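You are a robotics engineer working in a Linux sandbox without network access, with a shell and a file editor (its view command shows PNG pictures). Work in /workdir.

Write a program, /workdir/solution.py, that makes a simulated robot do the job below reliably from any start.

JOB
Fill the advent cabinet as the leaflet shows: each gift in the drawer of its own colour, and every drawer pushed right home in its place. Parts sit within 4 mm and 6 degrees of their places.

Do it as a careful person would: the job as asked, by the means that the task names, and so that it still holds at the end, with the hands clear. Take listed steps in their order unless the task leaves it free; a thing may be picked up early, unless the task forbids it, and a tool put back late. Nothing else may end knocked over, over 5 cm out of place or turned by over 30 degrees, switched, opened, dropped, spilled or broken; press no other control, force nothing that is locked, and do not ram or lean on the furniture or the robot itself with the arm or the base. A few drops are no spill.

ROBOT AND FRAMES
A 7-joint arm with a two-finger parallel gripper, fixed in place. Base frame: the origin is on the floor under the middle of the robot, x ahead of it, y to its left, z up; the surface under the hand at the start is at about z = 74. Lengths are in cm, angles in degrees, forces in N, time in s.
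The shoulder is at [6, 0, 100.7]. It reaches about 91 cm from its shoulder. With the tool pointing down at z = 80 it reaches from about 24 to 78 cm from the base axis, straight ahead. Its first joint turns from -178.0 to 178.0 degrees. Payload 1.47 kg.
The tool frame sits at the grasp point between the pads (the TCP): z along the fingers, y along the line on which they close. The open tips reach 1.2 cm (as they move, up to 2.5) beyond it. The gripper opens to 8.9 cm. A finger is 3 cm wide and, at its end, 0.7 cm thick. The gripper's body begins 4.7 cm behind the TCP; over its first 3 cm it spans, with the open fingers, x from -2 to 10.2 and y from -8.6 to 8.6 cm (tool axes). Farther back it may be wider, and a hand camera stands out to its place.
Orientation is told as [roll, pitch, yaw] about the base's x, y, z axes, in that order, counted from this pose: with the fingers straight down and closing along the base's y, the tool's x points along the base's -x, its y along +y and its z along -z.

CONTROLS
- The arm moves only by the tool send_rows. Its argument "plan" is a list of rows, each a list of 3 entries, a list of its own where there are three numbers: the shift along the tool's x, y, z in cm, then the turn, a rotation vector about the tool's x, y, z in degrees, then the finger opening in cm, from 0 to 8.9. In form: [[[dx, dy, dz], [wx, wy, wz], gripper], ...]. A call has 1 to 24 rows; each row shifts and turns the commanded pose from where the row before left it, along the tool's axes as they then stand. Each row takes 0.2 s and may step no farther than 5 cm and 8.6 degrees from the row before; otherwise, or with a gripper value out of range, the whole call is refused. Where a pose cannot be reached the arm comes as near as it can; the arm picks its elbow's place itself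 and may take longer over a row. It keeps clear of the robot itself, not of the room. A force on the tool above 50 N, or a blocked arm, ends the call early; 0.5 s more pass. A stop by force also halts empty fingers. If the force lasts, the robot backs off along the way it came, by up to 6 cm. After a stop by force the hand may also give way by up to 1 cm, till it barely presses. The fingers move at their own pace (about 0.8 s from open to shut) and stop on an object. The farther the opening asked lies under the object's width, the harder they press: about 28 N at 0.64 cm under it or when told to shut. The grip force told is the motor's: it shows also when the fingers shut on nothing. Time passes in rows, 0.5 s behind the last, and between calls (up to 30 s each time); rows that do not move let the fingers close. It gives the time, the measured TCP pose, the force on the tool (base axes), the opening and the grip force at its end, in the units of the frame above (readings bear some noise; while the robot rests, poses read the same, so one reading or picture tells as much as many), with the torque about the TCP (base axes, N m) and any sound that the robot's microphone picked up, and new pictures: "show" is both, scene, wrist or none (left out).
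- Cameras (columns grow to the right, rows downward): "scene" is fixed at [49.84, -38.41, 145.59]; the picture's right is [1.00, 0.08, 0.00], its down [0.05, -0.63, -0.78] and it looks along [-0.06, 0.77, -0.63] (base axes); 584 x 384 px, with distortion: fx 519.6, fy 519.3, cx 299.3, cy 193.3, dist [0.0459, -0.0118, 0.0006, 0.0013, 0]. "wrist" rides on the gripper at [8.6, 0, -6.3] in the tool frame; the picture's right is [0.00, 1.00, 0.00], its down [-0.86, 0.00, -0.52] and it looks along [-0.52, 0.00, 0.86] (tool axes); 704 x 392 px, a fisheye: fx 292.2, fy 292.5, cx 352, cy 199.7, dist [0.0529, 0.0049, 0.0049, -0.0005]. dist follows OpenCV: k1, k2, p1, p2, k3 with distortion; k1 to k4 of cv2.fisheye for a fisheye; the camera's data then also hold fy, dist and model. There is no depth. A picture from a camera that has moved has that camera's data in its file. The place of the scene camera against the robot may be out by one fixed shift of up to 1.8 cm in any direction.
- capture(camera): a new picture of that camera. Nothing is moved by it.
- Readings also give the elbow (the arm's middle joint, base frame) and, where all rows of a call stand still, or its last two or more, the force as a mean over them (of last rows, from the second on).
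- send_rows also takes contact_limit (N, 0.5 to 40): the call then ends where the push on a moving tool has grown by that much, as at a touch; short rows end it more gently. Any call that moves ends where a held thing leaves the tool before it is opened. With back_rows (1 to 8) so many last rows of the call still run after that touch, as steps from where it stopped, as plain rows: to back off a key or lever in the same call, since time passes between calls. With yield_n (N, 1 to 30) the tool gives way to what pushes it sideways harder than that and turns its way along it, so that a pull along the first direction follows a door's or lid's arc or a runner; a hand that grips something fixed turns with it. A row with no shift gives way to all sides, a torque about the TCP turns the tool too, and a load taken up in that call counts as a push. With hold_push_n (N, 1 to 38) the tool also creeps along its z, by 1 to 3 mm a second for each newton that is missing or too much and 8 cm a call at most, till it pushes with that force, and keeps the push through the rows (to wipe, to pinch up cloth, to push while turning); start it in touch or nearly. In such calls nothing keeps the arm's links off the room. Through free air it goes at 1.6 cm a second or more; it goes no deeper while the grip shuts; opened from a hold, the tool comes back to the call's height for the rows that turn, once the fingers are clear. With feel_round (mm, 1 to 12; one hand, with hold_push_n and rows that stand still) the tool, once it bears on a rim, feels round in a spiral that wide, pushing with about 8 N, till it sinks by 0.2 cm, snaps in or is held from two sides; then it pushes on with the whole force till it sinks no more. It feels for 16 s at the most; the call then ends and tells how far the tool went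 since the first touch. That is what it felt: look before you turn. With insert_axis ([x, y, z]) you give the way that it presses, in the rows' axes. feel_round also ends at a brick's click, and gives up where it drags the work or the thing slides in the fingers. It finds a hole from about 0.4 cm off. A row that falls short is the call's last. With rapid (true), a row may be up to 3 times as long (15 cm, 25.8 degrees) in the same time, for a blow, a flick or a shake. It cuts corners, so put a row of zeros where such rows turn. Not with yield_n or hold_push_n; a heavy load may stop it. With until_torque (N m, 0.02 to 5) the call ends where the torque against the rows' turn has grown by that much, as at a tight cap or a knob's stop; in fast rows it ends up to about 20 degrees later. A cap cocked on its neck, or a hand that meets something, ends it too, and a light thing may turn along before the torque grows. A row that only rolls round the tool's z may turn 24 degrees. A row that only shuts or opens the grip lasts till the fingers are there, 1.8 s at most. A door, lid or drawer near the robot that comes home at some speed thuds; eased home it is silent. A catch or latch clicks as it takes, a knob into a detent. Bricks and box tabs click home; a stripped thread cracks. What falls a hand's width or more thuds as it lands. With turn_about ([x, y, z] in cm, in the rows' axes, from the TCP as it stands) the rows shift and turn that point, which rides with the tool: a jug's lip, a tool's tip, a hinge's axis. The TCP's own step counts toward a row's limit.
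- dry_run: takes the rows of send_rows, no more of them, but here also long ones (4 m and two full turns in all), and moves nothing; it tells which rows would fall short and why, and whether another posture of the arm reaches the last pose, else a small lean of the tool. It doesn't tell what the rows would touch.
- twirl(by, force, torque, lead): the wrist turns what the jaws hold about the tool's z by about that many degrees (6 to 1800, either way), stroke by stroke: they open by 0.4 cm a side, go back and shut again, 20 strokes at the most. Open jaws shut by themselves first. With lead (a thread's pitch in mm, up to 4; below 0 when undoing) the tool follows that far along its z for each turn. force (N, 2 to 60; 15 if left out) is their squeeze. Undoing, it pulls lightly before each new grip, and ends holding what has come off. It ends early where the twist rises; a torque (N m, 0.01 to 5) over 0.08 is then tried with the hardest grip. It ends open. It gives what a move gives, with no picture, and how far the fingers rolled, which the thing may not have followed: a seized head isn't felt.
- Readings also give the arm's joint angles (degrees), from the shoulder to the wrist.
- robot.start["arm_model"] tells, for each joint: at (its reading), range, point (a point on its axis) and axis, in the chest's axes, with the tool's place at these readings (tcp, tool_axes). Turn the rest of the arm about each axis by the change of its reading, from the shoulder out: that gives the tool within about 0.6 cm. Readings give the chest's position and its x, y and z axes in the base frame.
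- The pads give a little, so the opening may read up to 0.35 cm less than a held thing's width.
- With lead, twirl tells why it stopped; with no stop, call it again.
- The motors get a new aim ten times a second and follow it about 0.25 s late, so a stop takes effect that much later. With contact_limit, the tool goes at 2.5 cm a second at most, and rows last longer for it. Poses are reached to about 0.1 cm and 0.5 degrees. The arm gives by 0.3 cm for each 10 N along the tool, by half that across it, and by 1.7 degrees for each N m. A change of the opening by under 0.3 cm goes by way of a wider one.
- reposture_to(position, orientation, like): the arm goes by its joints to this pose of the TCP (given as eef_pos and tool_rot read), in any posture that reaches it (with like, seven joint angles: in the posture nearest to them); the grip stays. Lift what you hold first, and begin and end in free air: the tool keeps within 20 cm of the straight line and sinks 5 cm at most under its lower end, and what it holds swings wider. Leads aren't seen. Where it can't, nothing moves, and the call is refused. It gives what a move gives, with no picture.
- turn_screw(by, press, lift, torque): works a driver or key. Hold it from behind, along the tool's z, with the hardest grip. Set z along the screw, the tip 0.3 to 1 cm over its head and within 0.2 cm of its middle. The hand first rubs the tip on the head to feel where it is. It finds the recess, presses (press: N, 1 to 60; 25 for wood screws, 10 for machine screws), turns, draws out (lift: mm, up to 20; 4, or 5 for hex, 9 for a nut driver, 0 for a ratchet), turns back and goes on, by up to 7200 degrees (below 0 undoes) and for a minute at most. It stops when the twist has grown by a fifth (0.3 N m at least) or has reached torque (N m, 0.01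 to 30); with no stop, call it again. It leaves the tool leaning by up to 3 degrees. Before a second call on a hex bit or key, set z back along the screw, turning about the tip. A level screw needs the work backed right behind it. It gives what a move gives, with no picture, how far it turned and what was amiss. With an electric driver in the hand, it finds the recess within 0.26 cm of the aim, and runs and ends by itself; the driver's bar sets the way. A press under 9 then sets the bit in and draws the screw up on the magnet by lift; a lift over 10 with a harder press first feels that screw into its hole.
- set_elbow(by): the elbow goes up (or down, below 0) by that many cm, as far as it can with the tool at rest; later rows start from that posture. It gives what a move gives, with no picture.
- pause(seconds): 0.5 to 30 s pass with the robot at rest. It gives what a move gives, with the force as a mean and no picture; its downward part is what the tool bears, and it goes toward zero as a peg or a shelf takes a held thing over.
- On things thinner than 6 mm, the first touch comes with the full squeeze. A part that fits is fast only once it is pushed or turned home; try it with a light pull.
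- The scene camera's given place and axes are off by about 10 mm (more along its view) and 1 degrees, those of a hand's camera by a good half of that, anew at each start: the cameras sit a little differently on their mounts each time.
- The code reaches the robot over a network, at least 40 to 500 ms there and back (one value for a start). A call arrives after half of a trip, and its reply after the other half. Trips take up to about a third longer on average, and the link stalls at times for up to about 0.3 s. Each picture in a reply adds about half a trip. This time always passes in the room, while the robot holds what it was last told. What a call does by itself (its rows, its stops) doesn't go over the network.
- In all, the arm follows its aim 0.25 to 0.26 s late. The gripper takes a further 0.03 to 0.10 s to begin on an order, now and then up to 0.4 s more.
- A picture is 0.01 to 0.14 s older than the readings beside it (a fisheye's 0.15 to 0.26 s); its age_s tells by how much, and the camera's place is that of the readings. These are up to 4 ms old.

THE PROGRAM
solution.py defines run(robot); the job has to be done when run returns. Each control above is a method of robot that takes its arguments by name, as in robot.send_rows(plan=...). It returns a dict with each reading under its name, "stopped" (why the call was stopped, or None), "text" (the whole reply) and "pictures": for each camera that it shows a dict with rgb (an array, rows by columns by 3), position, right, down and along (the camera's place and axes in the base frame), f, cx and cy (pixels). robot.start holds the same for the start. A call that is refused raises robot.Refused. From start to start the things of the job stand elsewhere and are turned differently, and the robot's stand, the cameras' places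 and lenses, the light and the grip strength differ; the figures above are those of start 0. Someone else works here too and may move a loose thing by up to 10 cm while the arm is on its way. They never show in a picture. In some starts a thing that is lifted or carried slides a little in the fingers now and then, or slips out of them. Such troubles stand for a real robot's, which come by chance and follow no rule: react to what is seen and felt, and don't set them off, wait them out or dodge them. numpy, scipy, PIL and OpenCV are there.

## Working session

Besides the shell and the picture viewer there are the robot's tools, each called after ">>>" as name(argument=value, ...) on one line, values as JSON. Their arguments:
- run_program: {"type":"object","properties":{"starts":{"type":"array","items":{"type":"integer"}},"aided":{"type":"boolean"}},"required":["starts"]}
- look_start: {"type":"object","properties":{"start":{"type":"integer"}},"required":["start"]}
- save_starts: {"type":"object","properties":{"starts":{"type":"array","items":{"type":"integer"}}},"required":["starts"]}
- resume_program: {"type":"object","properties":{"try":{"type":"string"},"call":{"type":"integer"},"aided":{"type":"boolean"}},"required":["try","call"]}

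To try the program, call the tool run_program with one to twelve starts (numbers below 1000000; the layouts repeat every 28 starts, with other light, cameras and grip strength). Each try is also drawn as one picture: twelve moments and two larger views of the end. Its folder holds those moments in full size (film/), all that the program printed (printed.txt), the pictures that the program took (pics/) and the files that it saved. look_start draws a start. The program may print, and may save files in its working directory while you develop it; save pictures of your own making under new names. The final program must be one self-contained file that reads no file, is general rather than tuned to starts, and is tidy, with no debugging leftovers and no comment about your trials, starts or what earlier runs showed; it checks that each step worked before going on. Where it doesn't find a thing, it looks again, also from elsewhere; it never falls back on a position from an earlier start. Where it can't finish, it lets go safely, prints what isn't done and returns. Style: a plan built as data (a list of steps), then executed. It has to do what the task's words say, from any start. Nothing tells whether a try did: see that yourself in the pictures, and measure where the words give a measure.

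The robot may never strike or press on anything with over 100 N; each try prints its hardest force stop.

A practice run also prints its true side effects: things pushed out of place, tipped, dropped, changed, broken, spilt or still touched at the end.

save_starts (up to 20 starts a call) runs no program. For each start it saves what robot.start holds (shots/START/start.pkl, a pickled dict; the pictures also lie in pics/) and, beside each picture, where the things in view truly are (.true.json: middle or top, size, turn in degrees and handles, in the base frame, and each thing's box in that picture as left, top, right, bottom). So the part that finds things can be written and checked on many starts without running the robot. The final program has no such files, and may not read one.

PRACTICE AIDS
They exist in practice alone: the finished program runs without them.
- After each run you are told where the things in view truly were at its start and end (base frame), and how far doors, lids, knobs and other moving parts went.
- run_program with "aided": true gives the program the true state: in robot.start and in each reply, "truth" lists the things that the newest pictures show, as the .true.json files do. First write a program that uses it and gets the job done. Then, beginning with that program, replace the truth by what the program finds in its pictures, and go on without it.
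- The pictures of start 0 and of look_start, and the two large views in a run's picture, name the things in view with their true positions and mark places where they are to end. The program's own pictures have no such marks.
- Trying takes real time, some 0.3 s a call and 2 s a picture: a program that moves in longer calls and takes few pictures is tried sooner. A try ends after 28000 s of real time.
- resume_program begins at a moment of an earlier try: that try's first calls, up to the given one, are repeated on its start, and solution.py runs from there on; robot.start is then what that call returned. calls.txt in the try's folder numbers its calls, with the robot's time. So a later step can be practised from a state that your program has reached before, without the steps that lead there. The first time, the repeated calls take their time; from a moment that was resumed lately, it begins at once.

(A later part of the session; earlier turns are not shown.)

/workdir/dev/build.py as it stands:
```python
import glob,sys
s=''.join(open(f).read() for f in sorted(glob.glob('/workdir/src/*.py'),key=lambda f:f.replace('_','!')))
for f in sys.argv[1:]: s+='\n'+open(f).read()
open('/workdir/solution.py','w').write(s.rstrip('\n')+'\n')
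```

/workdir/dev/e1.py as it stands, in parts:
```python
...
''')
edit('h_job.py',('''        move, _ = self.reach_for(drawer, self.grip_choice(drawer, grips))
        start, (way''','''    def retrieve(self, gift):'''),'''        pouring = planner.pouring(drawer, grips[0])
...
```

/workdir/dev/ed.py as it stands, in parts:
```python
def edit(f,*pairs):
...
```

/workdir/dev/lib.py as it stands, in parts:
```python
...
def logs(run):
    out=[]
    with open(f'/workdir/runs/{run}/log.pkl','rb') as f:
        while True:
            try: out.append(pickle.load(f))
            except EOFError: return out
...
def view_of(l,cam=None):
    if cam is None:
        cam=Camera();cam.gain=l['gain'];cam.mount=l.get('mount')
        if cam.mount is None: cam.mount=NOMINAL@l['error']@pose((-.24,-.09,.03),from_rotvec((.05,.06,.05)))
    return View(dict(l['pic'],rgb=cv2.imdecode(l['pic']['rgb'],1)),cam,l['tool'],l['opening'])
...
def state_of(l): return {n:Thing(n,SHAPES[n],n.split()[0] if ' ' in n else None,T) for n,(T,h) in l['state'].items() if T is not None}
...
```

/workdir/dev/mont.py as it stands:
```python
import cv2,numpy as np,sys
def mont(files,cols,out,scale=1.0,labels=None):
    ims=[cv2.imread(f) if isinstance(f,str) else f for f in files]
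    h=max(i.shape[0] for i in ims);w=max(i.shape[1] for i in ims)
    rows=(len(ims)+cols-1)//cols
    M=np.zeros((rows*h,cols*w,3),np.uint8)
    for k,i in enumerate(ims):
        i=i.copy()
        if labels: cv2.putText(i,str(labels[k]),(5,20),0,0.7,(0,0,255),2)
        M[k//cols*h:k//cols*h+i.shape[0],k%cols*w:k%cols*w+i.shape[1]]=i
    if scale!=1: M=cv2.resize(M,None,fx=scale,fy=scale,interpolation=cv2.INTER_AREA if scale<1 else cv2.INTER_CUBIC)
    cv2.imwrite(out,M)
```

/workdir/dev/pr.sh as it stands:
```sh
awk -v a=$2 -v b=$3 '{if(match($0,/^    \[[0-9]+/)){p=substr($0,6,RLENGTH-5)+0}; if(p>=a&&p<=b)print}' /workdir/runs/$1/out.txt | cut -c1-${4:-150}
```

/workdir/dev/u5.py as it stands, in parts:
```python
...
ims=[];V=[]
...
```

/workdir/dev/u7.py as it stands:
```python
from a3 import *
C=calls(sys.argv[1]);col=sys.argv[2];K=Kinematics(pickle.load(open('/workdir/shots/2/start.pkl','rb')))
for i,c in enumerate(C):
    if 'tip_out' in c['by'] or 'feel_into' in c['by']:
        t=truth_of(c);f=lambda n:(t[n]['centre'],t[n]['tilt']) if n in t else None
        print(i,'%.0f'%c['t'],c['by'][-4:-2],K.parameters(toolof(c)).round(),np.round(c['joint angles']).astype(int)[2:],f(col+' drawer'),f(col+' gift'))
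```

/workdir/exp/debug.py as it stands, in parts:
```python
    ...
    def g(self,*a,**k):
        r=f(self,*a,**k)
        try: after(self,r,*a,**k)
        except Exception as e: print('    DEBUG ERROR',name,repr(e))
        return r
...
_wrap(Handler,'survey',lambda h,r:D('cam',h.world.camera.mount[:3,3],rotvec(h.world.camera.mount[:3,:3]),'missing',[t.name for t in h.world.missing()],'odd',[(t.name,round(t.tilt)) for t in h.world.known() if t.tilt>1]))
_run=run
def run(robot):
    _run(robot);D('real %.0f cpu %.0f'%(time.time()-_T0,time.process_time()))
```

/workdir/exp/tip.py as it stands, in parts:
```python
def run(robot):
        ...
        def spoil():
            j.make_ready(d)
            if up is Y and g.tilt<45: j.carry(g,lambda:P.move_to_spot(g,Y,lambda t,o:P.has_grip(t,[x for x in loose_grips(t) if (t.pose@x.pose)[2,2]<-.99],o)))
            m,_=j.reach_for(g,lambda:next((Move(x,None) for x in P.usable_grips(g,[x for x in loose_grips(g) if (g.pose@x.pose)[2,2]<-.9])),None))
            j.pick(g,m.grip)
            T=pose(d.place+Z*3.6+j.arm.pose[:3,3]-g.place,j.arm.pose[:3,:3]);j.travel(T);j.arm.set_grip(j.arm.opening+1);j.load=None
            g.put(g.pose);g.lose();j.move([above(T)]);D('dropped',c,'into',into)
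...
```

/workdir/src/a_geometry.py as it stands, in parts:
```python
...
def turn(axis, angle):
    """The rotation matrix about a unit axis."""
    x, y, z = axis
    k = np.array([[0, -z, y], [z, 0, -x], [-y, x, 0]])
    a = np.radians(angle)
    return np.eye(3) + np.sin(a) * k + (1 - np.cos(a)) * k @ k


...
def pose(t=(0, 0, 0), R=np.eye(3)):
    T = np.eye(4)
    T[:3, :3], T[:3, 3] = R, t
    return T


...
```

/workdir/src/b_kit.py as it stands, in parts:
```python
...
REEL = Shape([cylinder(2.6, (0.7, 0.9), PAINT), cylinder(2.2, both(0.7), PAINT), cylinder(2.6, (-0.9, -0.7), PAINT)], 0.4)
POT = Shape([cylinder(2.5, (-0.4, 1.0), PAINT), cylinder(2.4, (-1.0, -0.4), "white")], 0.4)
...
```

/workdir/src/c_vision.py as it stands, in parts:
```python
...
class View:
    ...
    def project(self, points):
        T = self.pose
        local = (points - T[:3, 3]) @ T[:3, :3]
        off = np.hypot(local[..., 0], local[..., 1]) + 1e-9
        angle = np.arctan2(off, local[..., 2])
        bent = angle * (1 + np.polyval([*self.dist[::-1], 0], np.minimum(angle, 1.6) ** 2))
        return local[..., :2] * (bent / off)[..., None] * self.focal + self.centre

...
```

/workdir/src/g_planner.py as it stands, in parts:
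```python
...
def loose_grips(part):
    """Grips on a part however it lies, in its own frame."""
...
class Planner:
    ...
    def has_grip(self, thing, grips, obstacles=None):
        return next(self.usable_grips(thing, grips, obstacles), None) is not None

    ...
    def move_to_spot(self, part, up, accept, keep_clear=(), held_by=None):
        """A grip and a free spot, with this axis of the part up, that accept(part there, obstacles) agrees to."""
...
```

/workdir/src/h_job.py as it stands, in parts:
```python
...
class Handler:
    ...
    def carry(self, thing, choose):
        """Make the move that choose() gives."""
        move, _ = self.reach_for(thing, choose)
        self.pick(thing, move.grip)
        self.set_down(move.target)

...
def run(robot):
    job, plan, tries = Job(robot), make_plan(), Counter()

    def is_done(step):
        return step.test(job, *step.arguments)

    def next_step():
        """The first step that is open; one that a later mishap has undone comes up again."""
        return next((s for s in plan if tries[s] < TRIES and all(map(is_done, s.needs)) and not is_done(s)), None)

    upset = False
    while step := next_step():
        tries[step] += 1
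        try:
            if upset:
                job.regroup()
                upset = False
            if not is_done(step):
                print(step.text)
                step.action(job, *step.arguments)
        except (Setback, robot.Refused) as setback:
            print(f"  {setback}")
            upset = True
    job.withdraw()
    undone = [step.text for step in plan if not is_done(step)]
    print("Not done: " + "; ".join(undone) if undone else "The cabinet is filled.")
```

```bash
cd /workdir; python - <<'E'
import sys;sys.path.insert(0,'dev')
from ed import edit
edit('/workdir/exp/tip.py',"if up is Y and g.tilt<45: j.carry(g,lambda:P.move_to_spot(g,Y,lambda t,o:P.has_grip(t,[x for x in loose_grips(t) if (t.pose@x.pose)[2,2]<-.99],o)))",
"if up is Y and g.tilt<45: j.carry(g,lambda:next(filter(None,(P.move_to_spot(g,turn(Z,a)@Y,lambda t,o:P.has_grip(t,[x for x in loose_grips(t) if (t.pose@x.pose)[2,2]<-.99],o)) for a in range(0,360,30 if g.shape in (REEL,POT) else 90))),None))")
E
cat dev/ed.py; python dev/build.py exp/tip.py exp/debug.py; cd dev; cat a3.py | head -40; OMP_NUM_THREADS=1 timeout 560 python -u u4.py | cut -c1-250
```

```text
def edit(f,*pairs):
    p='/workdir/src/'+f if '/' not in f else f
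    s=open(p).read()
    for a,b in zip(pairs[::2],pairs[1::2]):
        if isinstance(a,tuple):
            assert s.count(a[0])==1,(f,a[0],s.count(a[0]))
            i=s.index(a[0]);j=s.index(a[1],i+1) if a[1] else len(s);s=s[:i]+b+s[j:]
        else:
            assert s.count(a)==1,(f,a,s.count(a));s=s.replace(a,b)
    open(p,'w').write(s)
from lib import *
def calls(run):
    out=[]
    with open(f'/workdir/runs/{run}/calls.pkl','rb') as f:
        while True:
            try: out.append(pickle.load(f))
            except EOFError: return out
if __name__=='__main__':
    C=calls(sys.argv[1]);K=Kinematics(pickle.load(open('/workdir/shots/2/start.pkl','rb')))
    a,b=int(sys.argv[2]),int(sys.argv[3]);st=int(sys.argv[4]) if len(sys.argv)>4 else 1
    for i in range(a,b,st):
        c=C[i];print(i,'%.1f'%c['t'],K.parameters(toolof(c)).round(1),np.round(c['joint angles']).astype(int),'el',np.round(c['elbow']).astype(int),c['opening'],np.array(c['wrist_force']),(c['stopped'] or '')[:30])
red 73 score min [0.71 0.93 0.93 0.94] marks Counter({1: 71, -1: 2}) sat min [0.26 0.27 0.28] paint min [0.01 0.02 0.04 0.43] [('913', 15), ('913', 16)]
green 80 score min [0.81 0.83 0.83 0.83] marks Counter({0: 80}) sat min [0.28 0.29 0.29] paint min [0.82 0.86 0.87 0.91] []
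yellow 83 score min [0.87 0.88 0.89 0.89] marks Counter({0: 83}) sat min [0.36 0.37 0.39] paint min [0.01 0.03 0.24 0.25] []
blue 59 score min [0.87 0.88 0.88 0.88] marks Counter({0: 59}) sat min [0.05 0.05 0.06] paint min [0.16 0.16 0.16 0.17] []
pink 70 score min [0.83 0.89 0.89 0.89] marks Counter({0: 70}) sat min [0.08 0.09 0.12] paint min [0.68 0.78 1.   1.  ] []
teal 82 score min [0.9  0.91 0.92 0.95] marks Counter({0: 82}) sat min [0.33 0.33 0.34] paint min [1. 1. 1. 1.] []
orange 59 score min [0.84 0.85 0.85 0.85] marks Counter({0: 59}) sat min [0.11 0.12 0.16] paint min [0.12 0.13 0.17 0.18] []
purple 65 score min [0.94 0.94 0.94 0.94] marks Counter({1: 65}) sat min [0.09 0.1  0.1 ] paint min [0.15 0.16 0.18 0.19] []
```

```bash
cd /workdir; python - <<'E'
import sys;sys.path.insert(0,'dev')
from ed import edit
edit('h_job.py',"""        except (Setback, robot.Refused) as setback:
            print(f"  {setback}")
""","""        except Exception as trouble:
            # A setback, a refused call or anything unforeseen: the hand is freed and the table looked over again.
            print(f"  {trouble}")
""")
edit('/workdir/exp/debug.py',"_run=run\n","""_print=print
def print(*a):
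    e=sys.exc_info()[1]
    if e is not None and not isinstance(e,Setback): _print('  unforeseen',traceback.format_exc()[-1500:]);builtins.print('UNFORESEEN',repr(e)[:100])
    _print(*a)
_run=run
""")
E
python dev/build.py exp/tip.py exp/debug.py
```

```text
(no output)
```

>>> run_program(starts=[2,1,5,3], aided=true)

```text
start 2: the program ran to its end; ended at 924 s after 340 calls; force stops 0; side effects: none; picture: runs/025_start2/film.png
truly, at the start (base frame, cm): advent cabinet middle [40.6, 50.5, 83.5], turned -45.0 degrees; red drawer middle [24.5, 59.1, 76.7], turned -45.0 degrees; red ribbon reel middle [21.1, 41.4, 75.8], turned 29.0 degrees; green drawer middle [38.7, 25.9, 76.7], turned 127.0 degrees; green ink cube middle [51.3, 52.2, 74.9], turned -145.0 degrees; yellow drawer middle [61.1, 25.7, 76.5], turned 91.0 degrees; yellow glitter pot middle [30.3, 44.5, 75.9], turned 72.0 degrees; blue drawer middle [7.5, 55.9, 76.7], turned 80.0 degrees; blue tiny parcel middle [35.1, 32.5, 75.8], turned -160.0 degrees; pink drawer middle [44.1, 17.9, 76.7], turned 179.0 degrees; pink ink cube middle [15.0, 39.1, 75.3], turned 46.0 degrees; teal drawer middle [18.3, 65.3, 76.7], turned -45.0 degrees; teal glitter pot middle [15.5, 71.1, 75.0], turned 5.0 degrees; orange drawer middle [18.2, 49.1, 76.7], turned 56.0 degrees; orange tiny parcel middle [39.7, 34.6, 75.8], turned 50.0 degrees; purple drawer middle [54.1, 35.7, 76.7], turned 134.0 degrees
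truly, at the end (base frame, cm): advent cabinet middle [41.1, 50.8, 83.5], turned -45.0 degrees; red drawer middle [24.5, 59.1, 76.7], turned -45.0 degrees; red ribbon reel middle [21.1, 41.4, 75.8], turned 29.0 degrees; green drawer middle [38.7, 25.9, 76.7], turned 127.0 degrees; green ink cube middle [59.8, 26.9, 75.8], turned 133.0 degrees; yellow drawer middle [49.4, 22.4, 76.7], turned -22.0 degrees; yellow glitter pot middle [49.6, 23.4, 76.3], turned 180.0 degrees; blue drawer middle [7.5, 55.9, 76.7], turned 80.0 degrees; blue tiny parcel middle [35.1, 32.5, 75.8], turned -160.0 degrees; pink drawer middle [28.3, 40.4, 76.7], turned 12.0 degrees; pink ink cube middle [15.0, 39.1, 75.3], turned 46.0 degrees; teal drawer middle [18.3, 65.3, 76.7], turned -45.0 degrees; teal glitter pot middle [15.5, 71.1, 75.0], turned 5.0 degrees; orange drawer middle [18.2, 49.1, 76.7], turned 56.0 degrees; orange tiny parcel middle [39.7, 34.6, 75.8], turned 50.0 degrees; purple drawer middle [54.0, 33.0, 76.7], turned 25.0 degrees

start 1: the program ran to its end; ended at 1294 s after 483 calls; force stops 0; side effects: none; picture: runs/025_start1/film.png
truly, at the start (base frame, cm): advent cabinet middle [65.6, 16.0, 83.2], turned -31.0 degrees; red drawer middle [51.9, 38.2, 76.7], turned -172.0 degrees; red ribbon reel middle [33.5, -8.9, 75.4], turned 68.0 degrees; green drawer middle [33.2, 6.8, 76.4], turned -165.0 degrees; green ink cube middle [63.9, -3.3, 75.8], turned -91.0 degrees; yellow drawer middle [51.3, -10.5, 76.7], turned -156.0 degrees; yellow glitter pot middle [40.7, 19.8, 75.9], turned 38.0 degrees; blue drawer middle [36.0, 45.1, 76.7], turned -48.0 degrees; blue tiny parcel middle [30.9, 26.3, 74.9], turned -92.0 degrees; pink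 drawer middle [41.6, -11.0, 76.7], turned 87.0 degrees; pink ink cube middle [43.3, 44.2, 75.8], turned 166.0 degrees; teal drawer middle [58.4, 54.4, 75.8], turned -98.0 degrees; teal glitter pot middle [45.1, 51.6, 75.0], turned 80.0 degrees; orange drawer middle [40.0, 34.3, 76.7], turned 93.0 degrees; orange tiny parcel middle [60.2, 1.7, 75.8], turned 73.0 degrees; purple drawer middle [50.3, -0.2, 76.7], turned 97.0 degrees
truly, at the end (base frame, cm): advent cabinet middle [59.9, 20.0, 83.5], turned -90.0 degrees; red drawer middle [51.9, 38.2, 76.7], turned -172.0 degrees; red ribbon reel middle [33.5, -8.9, 75.4], turned 68.0 degrees; green drawer middle [33.2, 6.8, 76.4], turned -165.0 degrees; green ink cube middle [63.9, -3.3, 75.8], turned -91.0 degrees; yellow drawer middle [51.3, -10.5, 76.7], turned -156.0 degrees; yellow glitter pot middle [40.7, 19.8, 75.9], turned 38.0 degrees; blue drawer middle [45.7, 15.0, 76.7], turned -110.0 degrees; blue tiny parcel middle [46.6, 14.6, 76.2], turned 69.0 degrees; pink drawer middle [41.6, -11.0, 76.7], turned 87.0 degrees; pink ink cube middle [43.3, 44.2, 75.8], turned 166.0 degrees; teal drawer middle [46.1, 25.6, 76.7], turned -17.0 degrees; teal glitter pot middle [39.1, 35.2, 76.3], turned 126.0 degrees; orange drawer middle [40.0, 34.4, 76.7], turned 93.0 degrees; orange tiny parcel middle [60.2, 1.7, 75.8], turned 73.0 degrees; purple drawer middle [50.3, -0.2, 76.7], turned 97.0 degrees

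start 5: the program ran to its end; ended at 1005 s after 385 calls; force stops 0; side effects: none; picture: runs/025_start5/film.png
truly, at the start (base frame, cm): advent cabinet middle [43.7, 57.9, 83.3], turned 39.0 degrees; red drawer middle [30.9, 60.9, 76.7], turned 121.0 degrees; red ribbon reel middle [23.2, 63.8, 75.8], turned -54.0 degrees; green drawer middle [47.5, 26.6, 76.7], turned 76.0 degrees; green ink cube middle [40.2, 42.6, 75.8], turned 141.0 degrees; yellow drawer middle [63.2, 30.0, 76.7], turned 4.0 degrees; yellow glitter pot middle [47.2, 41.4, 75.9], turned -60.0 degrees; blue drawer middle [8.3, 57.8, 76.4], turned 97.0 degrees; blue tiny parcel middle [57.5, 44.1, 75.8], turned -108.0 degrees; pink drawer middle [50.2, 15.0, 76.7], turned -47.0 degrees; pink ink cube middle [35.9, 34.9, 75.8], turned -123.0 degrees; teal drawer middle [24.4, 79.4, 75.8], turned 69.0 degrees; teal glitter pot middle [29.8, 30.2, 75.0], turned -73.0 degrees; orange drawer middle [19.8, 47.5, 76.7], turned 16.0 degrees; orange tiny parcel middle [72.9, 16.1, 74.9], turned -124.0 degrees; purple drawer middle [53.3, 34.3, 76.7], turned -50.0 degrees
truly, at the end (base frame, cm): advent cabinet middle [39.9, 55.4, 83.5], turned -45.0 degrees; red drawer middle [35.3, 44.0, 76.7], turned 7.0 degrees; red ribbon reel middle [23.2, 63.8, 75.8], turned -54.0 degrees; green drawer middle [47.5, 26.6, 76.7], turned 76.0 degrees; green ink cube middle [56.0, 22.2, 75.8], turned 114.0 degrees; yellow drawer middle [63.3, 30.1, 76.7], turned 5.0 degrees; yellow glitter pot middle [63.5, 32.2, 76.3], turned 72.0 degrees; blue drawer middle [8.3, 57.8, 76.4], turned 97.0 degrees; blue tiny parcel middle [57.5, 44.1, 75.8], turned -108.0 degrees; pink drawer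 middle [50.2, 15.0, 76.7], turned -47.0 degrees; pink ink cube middle [35.9, 34.9, 75.8], turned -123.0 degrees; teal drawer middle [25.6, 53.5, 76.7], turned 21.0 degrees; teal glitter pot middle [25.1, 54.7, 76.3], turned -43.0 degrees; orange drawer middle [16.7, 52.7, 76.7], turned -52.0 degrees; orange tiny parcel middle [72.9, 16.1, 74.9], turned -124.0 degrees; purple drawer middle [52.7, 34.9, 76.7], turned -13.0 degrees

start 3: the program ran to its end; ended at 411 s after 156 calls; force stops 0; side effects: none; picture: runs/025_start3/film.png
truly, at the start (base frame, cm): advent cabinet middle [33.1, 60.5, 83.2], turned -125.0 degrees; red drawer middle [17.4, 59.1, 76.7], turned -45.0 degrees; red ribbon reel middle [33.0, 41.5, 75.8], turned 76.0 degrees; green drawer middle [29.2, 24.4, 76.7], turned 138.0 degrees; green ink cube middle [23.1, 63.4, 75.8], turned -37.0 degrees; yellow drawer middle [48.9, 28.0, 76.7], turned -90.0 degrees; yellow glitter pot middle [19.3, 27.9, 75.4], turned -127.0 degrees; blue drawer middle [-6.1, 72.4, 75.8], turned -110.0 degrees; blue tiny parcel middle [14.7, 47.1, 75.8], turned -92.0 degrees; pink drawer middle [39.1, 19.0, 76.7], turned -45.0 degrees; pink ink cube middle [26.2, 33.1, 75.8], turned 71.0 degrees; teal drawer middle [7.1, 68.4, 76.7], turned -15.0 degrees; teal glitter pot middle [3.1, 41.0, 75.2], turned -43.0 degrees; orange drawer middle [6.1, 52.9, 76.7], turned 70.0 degrees; orange tiny parcel middle [25.4, 46.6, 75.8], turned 126.0 degrees; purple drawer middle [42.1, 34.4, 76.7], turned -45.0 degrees
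truly, at the end (base frame, cm): advent cabinet middle [33.8, 50.7, 83.5], turned -45.0 degrees; red drawer middle [17.4, 59.1, 76.7], turned -45.0 degrees; red ribbon reel middle [18.7, 60.6, 76.2], turned -62.0 degrees; green drawer middle [29.2, 24.4, 76.7], turned 138.0 degrees; yellow drawer middle [48.3, 28.3, 76.7], turned -16.0 degrees; yellow glitter pot middle [19.3, 27.9, 75.4], turned -127.0 degrees; blue drawer middle [-6.1, 72.4, 75.8], turned -110.0 degrees; blue tiny parcel middle [14.7, 47.1, 75.8], turned -92.0 degrees; pink drawer middle [40.5, 20.9, 76.7], turned -18.0 degrees; pink ink cube middle [26.2, 33.1, 75.8], turned 71.0 degrees; teal drawer middle [7.1, 68.4, 76.7], turned -15.0 degrees; teal glitter pot middle [3.1, 41.0, 75.2], turned -43.0 degrees; orange drawer middle [6.1, 52.9, 76.7], turned 70.0 degrees; orange tiny parcel middle [25.4, 46.6, 75.8], turned 126.0 degrees; purple drawer middle [42.1, 34.4, 76.7], turned -45.0 degrees; purple ribbon reel middle [50.5, 37.1, 75.8], turned 130.0 degrees
```

```bash
cd /workdir; for s in 2 1 5 3; do echo == $s; grep -v -E "touch|picked|set down|load |find " runs/025_start$s/out.txt | cut -c1-150 | head -50; done
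```

```text
== 2
    [0 c5] reposture
    [6 c16] cam [ 8.27  0.75 -5.11] [-24.73 -24.44  88.08] missing [] odd [('yellow drawer', 16), ('pink gift', 23)]
    [7 c19] cab [-0.11 -0.03] -0.16 sup 0.90
    [8 c32] cab [0.19 0.19] -0.22 sup 0.84
    [12 c69] dropped yellow into yellow
    [13 c72] NOT FOUND yellow gift 1
    [14 c74] NOT FOUND yellow gift 1
    [15 c76] NOT FOUND yellow gift 2
    [15 c76] NOT FOUND yellow gift 1
    [16 c78] NOT FOUND yellow gift 3
    [16 c78] NOT FOUND yellow gift 1
    [17 c80] NOT FOUND yellow gift 4
    [17 c80] NOT FOUND yellow gift 1
    [18 c82] NOT FOUND yellow gift 5
    [18 c82] NOT FOUND yellow gift 1
    [19 c84] NOT FOUND yellow gift 6
    [19 c84] NOT FOUND yellow gift 1
    [20 c86] NOT FOUND yellow gift 7
    [20 c86] NOT FOUND yellow gift 1
    [21 c88] NOT FOUND yellow gift 8
    [21 c88] NOT FOUND yellow gift 1
    [21 c90] reposture
    [22 c91] NOT FOUND yellow gift 9
    [22 c91] NOT FOUND yellow gift 1
    [22 c93] reposture
    [23 c94] NOT FOUND yellow gift 10
    [23 c94] NOT FOUND yellow gift 1
    [24 c96] NOT FOUND yellow gift 11
    [24 c96] NOT FOUND yellow gift 1
    [25 c98] NOT FOUND yellow gift 12
    [25 c98] NOT FOUND yellow gift 1
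    [25 c100] reposture
    [26 c101] NOT FOUND yellow gift 13
    [26 c101] NOT FOUND yellow gift 1
    [27 c103] NOT FOUND yellow gift 14
    [27 c103] NOT FOUND yellow gift 1
    [28 c105] NOT FOUND yellow gift 15
    [28 c105] NOT FOUND yellow gift 1
    [28 c109] reposture
    [29 c110] NOT FOUND yellow gift 1
    [29 c110] seat yellow gift [ 0.33 -0.04] 0 sc 0.47
    [30 c113] NOT FOUND yellow gift 1
    [31 c115] NOT FOUND yellow gift 2
    [31 c115] NOT FOUND yellow gift 1
    [32 c117] NOT FOUND yellow gift 3
    [32 c117] NOT FOUND yellow gift 1
    [33 c119] NOT FOUND yellow gift 4
    [33 c119] NOT FOUND yellow gift 1
    [33 c121] reposture
    [34 c122] NOT FOUND yellow gift 5
== 1
    [5 c15] reposture
    [6 c16] NOT FOUND yellow drawer 7
    [6 c16] NOT FOUND pink drawer 7
    [6 c16] NOT FOUND red gift 7
    [7 c18] NOT FOUND yellow drawer 1
    [7 c18] NOT FOUND pink drawer 1
    [7 c18] NOT FOUND red gift 1
    [8 c20] NOT FOUND yellow drawer 2
    [8 c20] NOT FOUND yellow drawer 1
    [8 c20] NOT FOUND pink drawer 2
    [8 c20] NOT FOUND pink drawer 1
    [8 c20] NOT FOUND red gift 2
    [8 c20] NOT FOUND red gift 1
    [9 c22] NOT FOUND yellow drawer 3
    [9 c22] NOT FOUND yellow drawer 1
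    [9 c22] NOT FOUND pink drawer 3
    [9 c22] NOT FOUND pink drawer 1
    [9 c22] NOT FOUND red gift 3
    [9 c22] NOT FOUND red gift 1
    [10 c24] NOT FOUND yellow drawer 4
    [10 c24] NOT FOUND yellow drawer 1
    [10 c24] NOT FOUND pink drawer 4
    [10 c24] NOT FOUND pink drawer 1
    [10 c24] NOT FOUND red gift 4
    [10 c24] NOT FOUND red gift 1
    [10 c26] reposture
    [11 c27] NOT FOUND yellow drawer 5
    [11 c27] NOT FOUND yellow drawer 1
    [11 c27] NOT FOUND pink drawer 5
    [11 c27] NOT FOUND pink drawer 1
    [11 c27] NOT FOUND red gift 5
    [11 c27] NOT FOUND red gift 1
    [12 c29] NOT FOUND yellow drawer 6
    [12 c29] NOT FOUND yellow drawer 1
    [12 c29] NOT FOUND pink drawer 6
    [12 c29] NOT FOUND pink drawer 1
    [12 c29] NOT FOUND red gift 6
    [12 c29] NOT FOUND red gift 1
    [12 c31] reposture
    [13 c32] NOT FOUND yellow drawer 7
    [13 c32] NOT FOUND yellow drawer 1
    [13 c32] NOT FOUND pink drawer 7
    [13 c32] NOT FOUND pink drawer 1
    [13 c32] NOT FOUND red gift 7
    [13 c32] NOT FOUND red gift 1
    [14 c34] cam [ 8.05 -0.08 -5.44] [-24.71 -24.01  87.8 ] missing [] odd [('cabinet', 4), ('green drawer', 14), ('red gift', 26)]
    [15 c37] cab [-0.11 -0.04] -0.10 sup 0.86
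    [16 c50] cab [0.14 0.11] 0.00 sup 0.89
    [17 c66] reposture
    [18 c74] dropped teal into orange
== 5
    [5 c15] reposture
    [6 c16] cam [ 8.42  0.18 -6.39] [-24.29 -25.15  86.93] missing [] odd [('blue drawer', 9), ('purple gift', 25)]
    [9 c44] cab [-0.04 -0.04] -0.09 sup 0.91
    [10 c58] cab [0.06 0.1 ] 0.05 sup 0.89
    [12 c79] dropped yellow into yellow
    [13 c82] NOT FOUND yellow gift 1
    [14 c84] NOT FOUND yellow gift 1
    [15 c86] NOT FOUND yellow gift 2
    [15 c86] NOT FOUND yellow gift 1
    [16 c88] NOT FOUND yellow gift 3
    [16 c88] NOT FOUND yellow gift 1
    [17 c90] NOT FOUND yellow gift 4
    [17 c90] NOT FOUND yellow gift 1
    [18 c92] NOT FOUND yellow gift 5
    [18 c92] NOT FOUND yellow gift 1
    [19 c94] NOT FOUND yellow gift 6
    [19 c94] NOT FOUND yellow gift 1
    [20 c96] NOT FOUND yellow gift 7
    [20 c96] NOT FOUND yellow gift 1
    [21 c98] NOT FOUND yellow gift 8
    [21 c98] NOT FOUND yellow gift 1
    [22 c100] NOT FOUND yellow gift 9
    [22 c100] NOT FOUND yellow gift 1
    [22 c102] reposture
    [23 c103] NOT FOUND yellow gift 10
    [23 c103] NOT FOUND yellow gift 1
    [24 c105] NOT FOUND yellow gift 11
    [24 c105] NOT FOUND yellow gift 1
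    [25 c107] NOT FOUND yellow gift 12
    [25 c107] NOT FOUND yellow gift 1
    [25 c109] reposture
    [26 c110] NOT FOUND yellow gift 13
    [26 c110] NOT FOUND yellow gift 1
    [27 c112] NOT FOUND yellow gift 14
    [27 c112] NOT FOUND yellow gift 1
    [28 c114] NOT FOUND yellow gift 15
    [28 c114] NOT FOUND yellow gift 1
    [29 c118] NOT FOUND yellow gift 1
    [29 c118] seat yellow gift [0.39 1.23] 0 sc 0.97
    [29 c118] packed yellow True
    [29 c120] reposture
  setback the purple gift can't be gripped as it lies
  setback the purple gift can't be gripped as it lies
  setback the purple gift can't be gripped as it lies
  setback the purple gift can't be gripped as it lies
    [37 c171] dropped teal into orange
    [38 c174] NOT FOUND teal gift 1
    [39 c176] NOT FOUND teal gift 1
    [40 c178] NOT FOUND teal gift 2
    [40 c178] NOT FOUND teal gift 1
== 3
    [5 c14] reposture
    [6 c15] cam [ 8.68 -0.12 -7.31] [-24.16 -24.33  87.46] missing [] odd [('cabinet', 3), ('teal drawer', 14), ('yellow gift', 27), ('teal gift', 90)
    [8 c30] cab [0.02 0.03] 0.04 sup 0.89
    [9 c43] cab [0.07 0.  ] -0.13 sup 0.89
    [9 c46] reposture
    [10 c58] reposture
  setback there is no free way
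    [14 c81] dropped red into red
    [15 c84] NOT FOUND red gift 1
    [16 c86] NOT FOUND red gift 1
    [17 c88] NOT FOUND red gift 2
    [17 c88] NOT FOUND red gift 1
    [18 c90] NOT FOUND red gift 3
    [18 c90] NOT FOUND red gift 1
    [19 c92] NOT FOUND red gift 4
    [19 c92] NOT FOUND red gift 1
    [20 c94] NOT FOUND red gift 5
    [20 c94] NOT FOUND red gift 1
    [21 c96] NOT FOUND red gift 6
    [21 c96] NOT FOUND red gift 1
    [21 c98] reposture
    [22 c99] NOT FOUND red gift 7
    [22 c99] NOT FOUND red gift 1
    [23 c101] NOT FOUND red gift 8
    [23 c101] NOT FOUND red gift 1
    [23 c103] reposture
    [24 c104] NOT FOUND red gift 9
    [24 c104] NOT FOUND red gift 1
    [24 c106] reposture
    [25 c107] NOT FOUND red gift 10
    [25 c107] NOT FOUND red gift 1
    [26 c109] NOT FOUND red gift 11
    [26 c109] NOT FOUND red gift 1
    [27 c111] NOT FOUND red gift 12
    [27 c111] NOT FOUND red gift 1
    [27 c113] reposture
    [28 c114] NOT FOUND red gift 13
    [28 c114] NOT FOUND red gift 1
    [29 c116] NOT FOUND red gift 14
    [29 c116] NOT FOUND red gift 1
    [30 c118] NOT FOUND red gift 15
    [30 c118] NOT FOUND red gift 1
    [31 c121] NOT FOUND red gift 1
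    [31 c121] seat red gift [-0.19  1.08] 0 sc 0.99
    [31 c121] packed red True
  setback the green gift can't be gripped as it lies
  setback the green gift can't be gripped as it lies
  setback the green gift can't be gripped as it lies
  setback the green gift can't be gripped as it lies
  setback the yellow gift can't be gripped as it lies
```

```bash
cd /workdir; for s in 2 1 5 3; do echo == $s; grep -v -E "touch|picked|load |find |NOT FOUND|reposture| cab | cam " runs/025_start$s/out.txt | cut -c1-150 | head -40; done; cd dev; python u7.py 025_start2 yellow | cut -c1-200 | tail -22
```

```text
== 2
    [7 c29] set down [36.48 46.3  74.9 ]
    [10 c45] set down [51.02 24.51 76.7 ]
    [11 c60] set down [28.75 42.31 76.16]
    [12 c69] dropped yellow into yellow
    [29 c110] seat yellow gift [ 0.33 -0.04] 0 sc 0.47
    [46 c163] set down [51.02 24.51 76.7 ]
    [48 c178] set down [28.18 41.33 76.7 ]
    [50 c187] seat yellow gift [ 0.66 -0.94] 0 sc 0.28
    [67 c240] set down [49.49 22.99 76.7 ]
    [68 c252] set down [58.76 28.16 75.8 ]
    [69 c265] set down [38.25 48.07 74.9 ]
    [71 c280] set down [44.42 31.13 76.7 ]
    [72 c297] set down [49.63 23.01 76.7 ]
    [75 c314] packed yellow True
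    [76 c326] set down [53.83 33.91 76.7 ]
  setback the purple gift can't be gripped as it lies
  setback the purple gift can't be gripped as it lies
  setback the purple gift can't be gripped as it lies
  setback the purple gift can't be gripped as it lies
  setback the teal gift can't be gripped as it lies
  setback the teal gift can't be gripped as it lies
  setback the teal gift can't be gripped as it lies
  setback the teal gift can't be gripped as it lies
    [84 c340] real 985 cpu 162
== 1
    [15 c47] set down [56.01 20.02 74.9 ]
    [17 c63] set down [45.21 27.52 76.15]
    [18 c74] dropped teal into orange
    [34 c121] set down [46.27 26.36 76.7 ]
  setback the teal gift is no longer where it was
  setback the teal gift is no longer where it was
  setback the teal gift is no longer where it was
  setback the teal gift is no longer where it was
    [98 c273] packed teal False
  setback the teal gift is no longer where it was
    [116 c325] set down [46.28 14.67 76.7 ]
    [117 c338] set down [36.89 40.41 76.01]
    [118 c348] dropped blue into blue
    [135 c389] seat blue gift [-0.17  1.41] -35 sc 0.41
    [152 c444] set down [46.28 14.67 76.7 ]
    [153 c458] set down [46.59 14.68 76.7 ]
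    [156 c476] packed blue True
  setback the red gift can't be gripped as it lies
  setback the red gift can't be gripped as it lies
  setback the red gift can't be gripped as it lies
  setback the red gift can't be gripped as it lies
    [160 c483] real 1427 cpu 323
== 5
    [7 c29] set down [28.85 41.61 76.7 ]
    [8 c41] set down [56.06 22.17 75.8 ]
    [9 c55] set down [37.13 52.7  74.9 ]
    [11 c70] set down [43.2  34.9  76.15]
    [12 c79] dropped yellow into yellow
    [29 c118] seat yellow gift [0.39 1.23] 0 sc 0.97
    [29 c118] packed yellow True
    [30 c129] set down [52.86 35.88 76.7 ]
  setback the purple gift can't be gripped as it lies
  setback the purple gift can't be gripped as it lies
  setback the purple gift can't be gripped as it lies
  setback the purple gift can't be gripped as it lies
    [35 c149] set down [18.94 51.53 76.7 ]
    [36 c161] set down [43.2  34.9  76.16]
    [37 c171] dropped teal into orange
    [54 c218] set down [28.47 51.14 76.7 ]
    [55 c220] seat teal gift [-0.77 -0.71] 0 sc 0.22
    [73 c276] set down [17.28 53.18 76.7 ]
    [74 c287] set down [25.16 54.45 76.7 ]
  setback the red drawer can't be gripped as it lies
    [76 c293] seat teal gift [-0.83 -0.77] 0 sc 0.22
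    [94 c348] set down [35.07 44.53 76.7 ]
    [95 c365] set down [17.32 53.35 76.7 ]
    [98 c384] packed teal True
    [98 c385] real 1124 cpu 245
== 3
    [7 c27] set down [21.64 42.32 75.8 ]
    [8 c40] set down [31.14 48.09 74.9 ]
    [10 c56] set down [27.38 40.62 76.2 ]
  setback there is no free way
    [12 c68] set down [27.38 40.62 76.2 ]
    [14 c81] dropped red into red
    [31 c121] seat red gift [-0.19  1.08] 0 sc 0.99
    [31 c121] packed red True
    [32 c131] set down [40.88 21.49 76.7 ]
  setback the green gift can't be gripped as it lies
  setback the green gift can't be gripped as it lies
  setback the green gift can't be gripped as it lies
  setback the green gift can't be gripped as it lies
    [37 c148] set down [48.51 29.11 76.7 ]
  setback the yellow gift can't be gripped as it lies
  setback the yellow gift can't be gripped as it lies
  setback the yellow gift can't be gripped as it lies
  setback the yellow gift can't be gripped as it lies
    [41 c156] real 456 cpu 91
272 747 ['pick', 'move'] [59. 36. 86. -0.  0.  7.] [ 1 95 -1 56 -7] ([49.2, 22.2, 76.7], 0) ([49.2, 23.8, 76.5], 91)
274 752 ['pick', 'settle'] [59. 36. 79.  0. -0.  7.] [ 2 98 -1 47 -7] ([49.2, 22.2, 76.7], 0) ([49.2, 23.8, 76.5], 91)
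275 754 ['pick', 'set_grip'] [59. 36. 79.  0. -0.  7.] [ 2 98 -1 47 -7] ([49.2, 22.2, 76.7], 0) ([49.2, 23.8, 76.5], 91)
276 756 ['pick', 'move'] [59. 36. 81.  0. -0.  7.] [ 2 98 -1 49 -7] ([49.2, 22.2, 76.7], 0) ([49.2, 23.8, 76.5], 91)
280 765 ['set_down', 'move'] [49. 39. 86. -0. -0. -0.] [  3 120  -1  47   1] ([49.2, 22.2, 76.7], 0) ([49.2, 23.8, 76.5], 91)
281 768 ['travel', 'move'] [ 44.  22.  85.  43. -41.  46.] [  -7  148   96   53 -148] ([49.2, 22.2, 76.7], 0) ([49.2, 23.8, 76.5], 91)
282 770 ['look', 'picture'] [ 44.  22.  85.  43. -41.  46.] [  -7  148   96   53 -148] ([49.2, 22.2, 76.7], 0) ([49.2, 23.8, 76.5], 91)
283 772 ['pick', 'move'] [ 44.  22.  85.  43. -41.  46.] [  -7  148   96   53 -147] ([49.2, 22.2, 76.7], 0) ([49.2, 23.8, 76.5], 91)
284 777 ['feel_down', 'move'] [ 47.  25.  78.  41. -45.  43.] [  -4  141  109   54 -159] ([49.2, 22.2, 76.7], 0) ([49.2, 23.8, 76.5], 91)
285 778 ['pick', 'settle'] [ 47.  25.  78.  40. -44.  43.] [  -4  141  109   53 -159] ([49.2, 22.2, 76.7], 0) ([49.2, 23.8, 76.5], 91)
286 780 ['pick', 'set_grip'] [ 47.  25.  78.  40. -44.  42.] [  -3  141  109   53 -159] ([49.3, 22.2, 76.7], 0) ([49.6, 23.3, 76.5], 91)
287 781 ['pick', 'move'] [ 47.  25.  79.  40. -44.  42.] [  -3  142  108   52 -156] ([49.2, 22.3, 78.4], 0) ([49.6, 23.4, 78.2], 91)
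288 788 ['travel', 'move'] [ 54.  29.  97. -18.  -8. -66.] [ 93 108  28  61  50] ([54.0, 25.5, 95.0], 40) ([55.7, 24.8, 93.4], 50)
289 792 ['travel', 'move'] [  58.   31.   85.    0.   -0. -120.] [108  96  55  71  88] ([55.6, 29.3, 82.1], 60) ([56.2, 28.2, 80.0], 30)
290 798 ['tip_out', 'move'] [  57.   29.   81.   37.  -21. -119.] [124 113  89  72  50] ([55.6, 28.8, 79.2], 103) ([56.1, 29.2, 76.9], 13)
291 800 ['tip_out', 'move'] [  56.   28.   81.   47.  -25. -118.] [128 114  96  80  43] ([55.5, 28.8, 79.3], 113) ([56.0, 27.2, 75.9], 0)
292 805 ['tip_out', 'move'] [  58.   31.   86.   -0.   -0. -121.] [109  96  52  71  90] ([55.7, 29.1, 83.0], 56) ([56.0, 27.2, 75.9], 0)
293 812 ['travel', 'move'] [ 49.  25.  98.   2. -45.   3.] [ 18 150  51   1 -44] ([52.0, 22.0, 96.1], 12) ([56.0, 27.2, 75.9], 0)
294 816 ['travel', 'move'] [ 45.  24.  82.  42. -43.  44.] [ -31  145  105   58 -152] ([48.6, 20.8, 80.5], 3) ([56.0, 27.2, 75.9], 0)
295 820 ['feel_down', 'move'] [ 47.  25.  78.  40. -44.  43.] [ -30  142  111   62 -156] ([49.4, 22.4, 76.8], 3) ([56.0, 27.2, 75.9], 0)
296 821 ['let_go', 'set_grip'] [ 47.  25.  78.  40. -44.  43.] [ -30  142  111   62 -156] ([49.4, 22.4, 76.7], 0) ([56.0, 27.2, 75.9], 0)
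297 822 ['set_down', 'move'] [ 44.  21.  85.  43. -42.  46.] [ -35  148   97   56 -148] ([49.4, 22.4, 76.7], 0) ([56.0, 27.2, 75.9], 0)
```

```bash
cd /workdir; bash dev/pr.sh 025_start1 18 66 | grep -v "NOT FOUND" | head -40; cat dev/v1.py; cat dev/t23.py
```

```text
    [18 c67] find teal gift [44.95 27.09 76.15] tilt 90 [ 0.83 -0.25  0.    1.  ]
    [18 c71] picked teal gift op 2.51 of 2.50 [47. 35. 80. -0. -0. 32.]
    [18 c74] dropped teal into orange
    [27 c95] reposture
    [28 c98] reposture
    [31 c105] reposture
    [33 c108] find teal gift [23.43 57.98 75.26] tilt 90 [0.67 0.13 0.   0.89]
    [34 c117] picked teal drawer op 4.81 of 4.80 [ 76.  46.  80. -24. -18. -54.]
    [34 c121] set down [46.27 26.36 76.7 ]
  setback the teal gift is no longer where it was
    [45 c148] reposture
    [48 c155] reposture
    [50 c158] find teal gift [23.45 58.03 75.26] tilt 90 [0.66 0.12 0.   0.87]
  setback the teal gift is no longer where it was
    [58 c180] reposture
    [60 c185] reposture
    [61 c188] reposture
    [64 c195] reposture
    [66 c198] find teal gift [23.21 57.96 75.26] tilt 90 [0.68 0.1  0.   0.97]
from lib import *
# usage: run name indices [r]
run,name,idx=sys.argv[1],sys.argv[2],eval(sys.argv[3]);r=int(sys.argv[4]) if len(sys.argv)>4 else 60
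L=logs(run);ims=[]
for i in idx:
    l=L[i];v=view_of(l);S=state_of(L[min(i+1,len(L)-1)]);S0=state_of(l);tr=truth_of(l).get(name)
    t=S.get(name) or S0.get(name)
    if L[min(i+1,len(L)-1)]['state'][name][1]=='arm': t=S0.get(name)
    c=np.array(tr['centre']) if tr else t.place
    print(i,l['tag'],'t%.0f'%l['t'],'truth',tr and (tr['centre'],tr['yaw'],tr.get('tilt')),'est',t and (t.place,round(heading(t.pose[:3,0])),round(t.tilt)))
    im=overlay(v,[t] if t else [],c,r,max(1,160//r));cv2.putText(im,str(i),(3,15),0,.5,(0,255,0));ims.append(im)
n=min(len(ims),1280//ims[0].shape[1])
while len(ims)%n: ims.append(ims[0]*0)
cv2.imwrite('/tmp/v.png',np.vstack([np.hstack(ims[k:k+n]) for k in range(0,len(ims),n)]))
"""failed picks: run:pic:name"""
from a3 import *
ims=[]
for a in sys.argv[1:]:
    run,k,name=a.split(':');k=int(k);name=name.replace('_',' ');L=logs(run);C=calls(run);l=L[k];w,K,P=planner_of(l,int(run.split('start')[1]))
    v=view_of(l);g=w.N[name];t=truth_of(l).get(name);prior=g.pose;w.find(g,[view_of(x) for x in L[k-1:k+1]] if L[k-1]['tag']==l['tag'] else [v])
    print(a,'truth',t and (t['centre'],t['yaw'],t.get('tilt')),'model',apply(g.pose,-Y*.9*(g.shape is DRAWER)),'yaw %.0f tilt %.0f'%(heading(g.pose[:3,0]),g.tilt),'margin %.1f'%board_margin(w.board,g.place))
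    for c in C:
        if l['t']<c['t']<L[k+1]['t'] and 'pick' in c['by'] and 'travel' not in c['by']:
            T=toolof(c);tt=truth_of(c).get(name);print('   ',c['by'][c['by'].index('pick')+1],K.parameters(T).round(1),'op',c['opening'],'rel',apply(inverse(T),g.place),tt and (tt['centre'],tt['yaw'],tt.get('tilt')),[k[:12] for k in c if k.startswith('out of')],np.round(c['joint angles']).astype(int)[2:])
    ims.append(cv2.resize(overlay(v,[g],g.place,100,2,w.besides(g)),(380,380)))
mont(ims,3,'/tmp/v.png')
```

```bash
cd /workdir/dev; cat lib.py; cat > w1.py <<'E'
from a3 import *
L=logs('025_start1');ims=[]
for k in range(19,36):
    l=L[k];v=view_of(l);print(k,l['tag'],l['state']['teal gift'][0] is not None, np.linalg.norm(v.eye-[23.4,58,75.3]).round())
for k in (33,34,35,36):
    l=L[k];v=view_of(l);S=state_of(l);ims.append(cv2.resize(cv2.cvtColor(cv2.imdecode(l['pic']['rgb'],1),cv2.COLOR_RGB2BGR),(640,356)))
    px=v.project(np.array([[23.4,58,75.3]]))[0]*640/704;cv2.circle(ims[-1],tuple(px.astype(int)),12,(0,255,0),1)
mont(ims,2,'/tmp/v.png')
E
python w1.py
```

```text
import glob,pickle,sys,time
exec(''.join(open(f).read() for f in sorted(glob.glob('/workdir/src/*.py'),key=lambda f:f.replace('_','!'))))
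from mont import mont
R0=np.diag([-1.,1.,-1.])
def toolof(r): return pose(r['eef_pos'],Rotation.from_euler('xyz',r['tool_rot'],degrees=True).as_matrix()@R0)
SS=[0,1,3,4,5,6,7,8,9,10,11,12]
def load(i):
    d=pickle.load(open(f'/workdir/runs/007_start{i}/log.pkl','rb'));cam=Camera()
    V=[View(l['pic'],cam,toolof(l),8.9) for l in d['log']]
    return cam,V,d['truth'],[l['tag'] for l in d['log']]
def load2(run='005'):
    L=pickle.load(open(f'/workdir/runs/{run}_start2/log.pkl','rb'));cam=Camera()
    return cam,[View(l['pictures']['wrist'],cam,toolof(l),l['opening']) for l in L],{t['name']:t for l in L for t in l['truth']}
def true_thing(t):
    n=t['name'];R=turn(Z,t['yaw']);c=np.array(t['centre'])
    if 'drawer' in n: return Thing(n,DRAWER,n.split()[0],pose(c+R@Y*KNOB_LENGTH/2,R))
    if n=='advent cabinet': return Thing(n,CABINET,None,pose(c+R@[0,-3.8,-8.55],R))
    if 'board' in n: return Thing(n,BOARD,None,pose([c[0],c[1],74],R))
    for k,s in dict(reel=REEL,pot=POT,cube=CUBE,parcel=PARCEL).items():
        if k in n: return Thing(n,s,n.split()[0],pose(c,R))
def overlay(view,things,centre=None,r=None,sc=2,others=(),pts=None):
    im=np.clip(view.rgb[:,:,::-1]*255,0,255).astype(np.uint8);im[(view.clear<0.5)]//=2
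    x0=y0=0
    if centre is not None:
        u=view.project(np.array(centre,float));rx,ry=r if isinstance(r,tuple) else (r,r);x0,y0=int(u[0]-rx),int(u[1]-ry)
        im=cv2.warpAffine(im,np.array([[1.,0,-x0],[0,1,-y0]]),(2*rx,2*ry))
    im=cv2.resize(im,None,fx=sc,fy=sc,interpolation=cv2.INTER_CUBIC)
    def dot(P,col):
        for u in view.project(P): cv2.circle(im,(int((u[0]-x0+.5)*sc),int((u[1]-y0+.5)*sc)),1,col,-1)
    for t in things:
        for kind,col in ((OUTLINE,(255,255,255)),(TRIM,(255,0,0)),(CREASES,(0,255,255)))[:3 if t.colour else 1]:
            if kind==TRIM and all(s.painted for s in t.shape.solids): continue
            dot(visible_edges(t,view,[o for o in others if o.name!=t.name],kind)[0],col)
    if pts is not None: dot(pts,(0,0,255))
    return im
np.set_printoptions(precision=2,suppress=True,linewidth=160)
def logs(run):
    out=[]
    with open(f'/workdir/runs/{run}/log.pkl','rb') as f:
        while True:
            try: out.append(pickle.load(f))
            except EOFError: return out
NOMINAL=pose((8.62,0,-6.32),from_rotvec((-24.48,-24.46,87.62)))
def view_of(l,cam=None):
    if cam is None:
        cam=Camera();cam.gain=l['gain'];cam.mount=l.get('mount')
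        if cam.mount is None: cam.mount=NOMINAL@l['error']@pose((-.24,-.09,.03),from_rotvec((.05,.06,.05)))
    return View(dict(l['pic'],rgb=cv2.imdecode(l['pic']['rgb'],1)),cam,l['tool'],l['opening'])
SHAPES={'board':BOARD,'cabinet':CABINET,'leaflet':LEAFLET,**{f'{c} drawer':DRAWER for c,*_ in LEAFLET_STEPS},**{f'{c} gift':s for c,s,*_ in LEAFLET_STEPS}}
def state_of(l): return {n:Thing(n,SHAPES[n],n.split()[0] if ' ' in n else None,T) for n,(T,h) in l['state'].items() if T is not None}
def tname(n): return 'cabinet' if 'cabinet' in n else n if 'drawer' in n else n.split()[0]+' gift'
def truth_of(l): return {tname(t['name']):t for t in l['truth'] or [] if t['size'][0]<25}
def world_of(l):
    w=World(None);w.camera=view_of(l).camera;N={t.name:t for t in w.things}
    for n,(T,h) in l['state'].items(): N[n].put(T)
    for n,(T,h) in l['state'].items():
        if h and h!='arm' and T is not None: N[n].put(T,N[h])
    w.N=N;return w
def planner_of(l,i=0):
    w=world_of(l);st=pickle.load(open(f'/workdir/shots/{i%28}/start.pkl','rb'));K=Kinematics(st)
    w.arm=type('A',(),dict(pose=l['tool'],opening=l['opening']))();return w,K,Planner(K,w)
19 run>regroup>views_from False 43.0
20 regroup>search>views_from False 48.0
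21 regroup>search>views_from False 43.0
22 regroup>search>views_from False 45.0
23 regroup>search>views_from False 40.0
24 regroup>search>views_from False 41.0
25 regroup>search>views_from False 47.0
26 regroup>search>views_from False 67.0
27 regroup>search>views_from False 69.0
28 regroup>search>views_from False 45.0
29 regroup>search>views_from False 89.0
30 regroup>search>views_from False 92.0
31 regroup>search>views_from False 54.0
32 regroup>search>views_from False 36.0
33 regroup>search>views_from False 50.0
34 reach_for>inspect>look True 43.0
35 reach_for>inspect>look True 19.0
```

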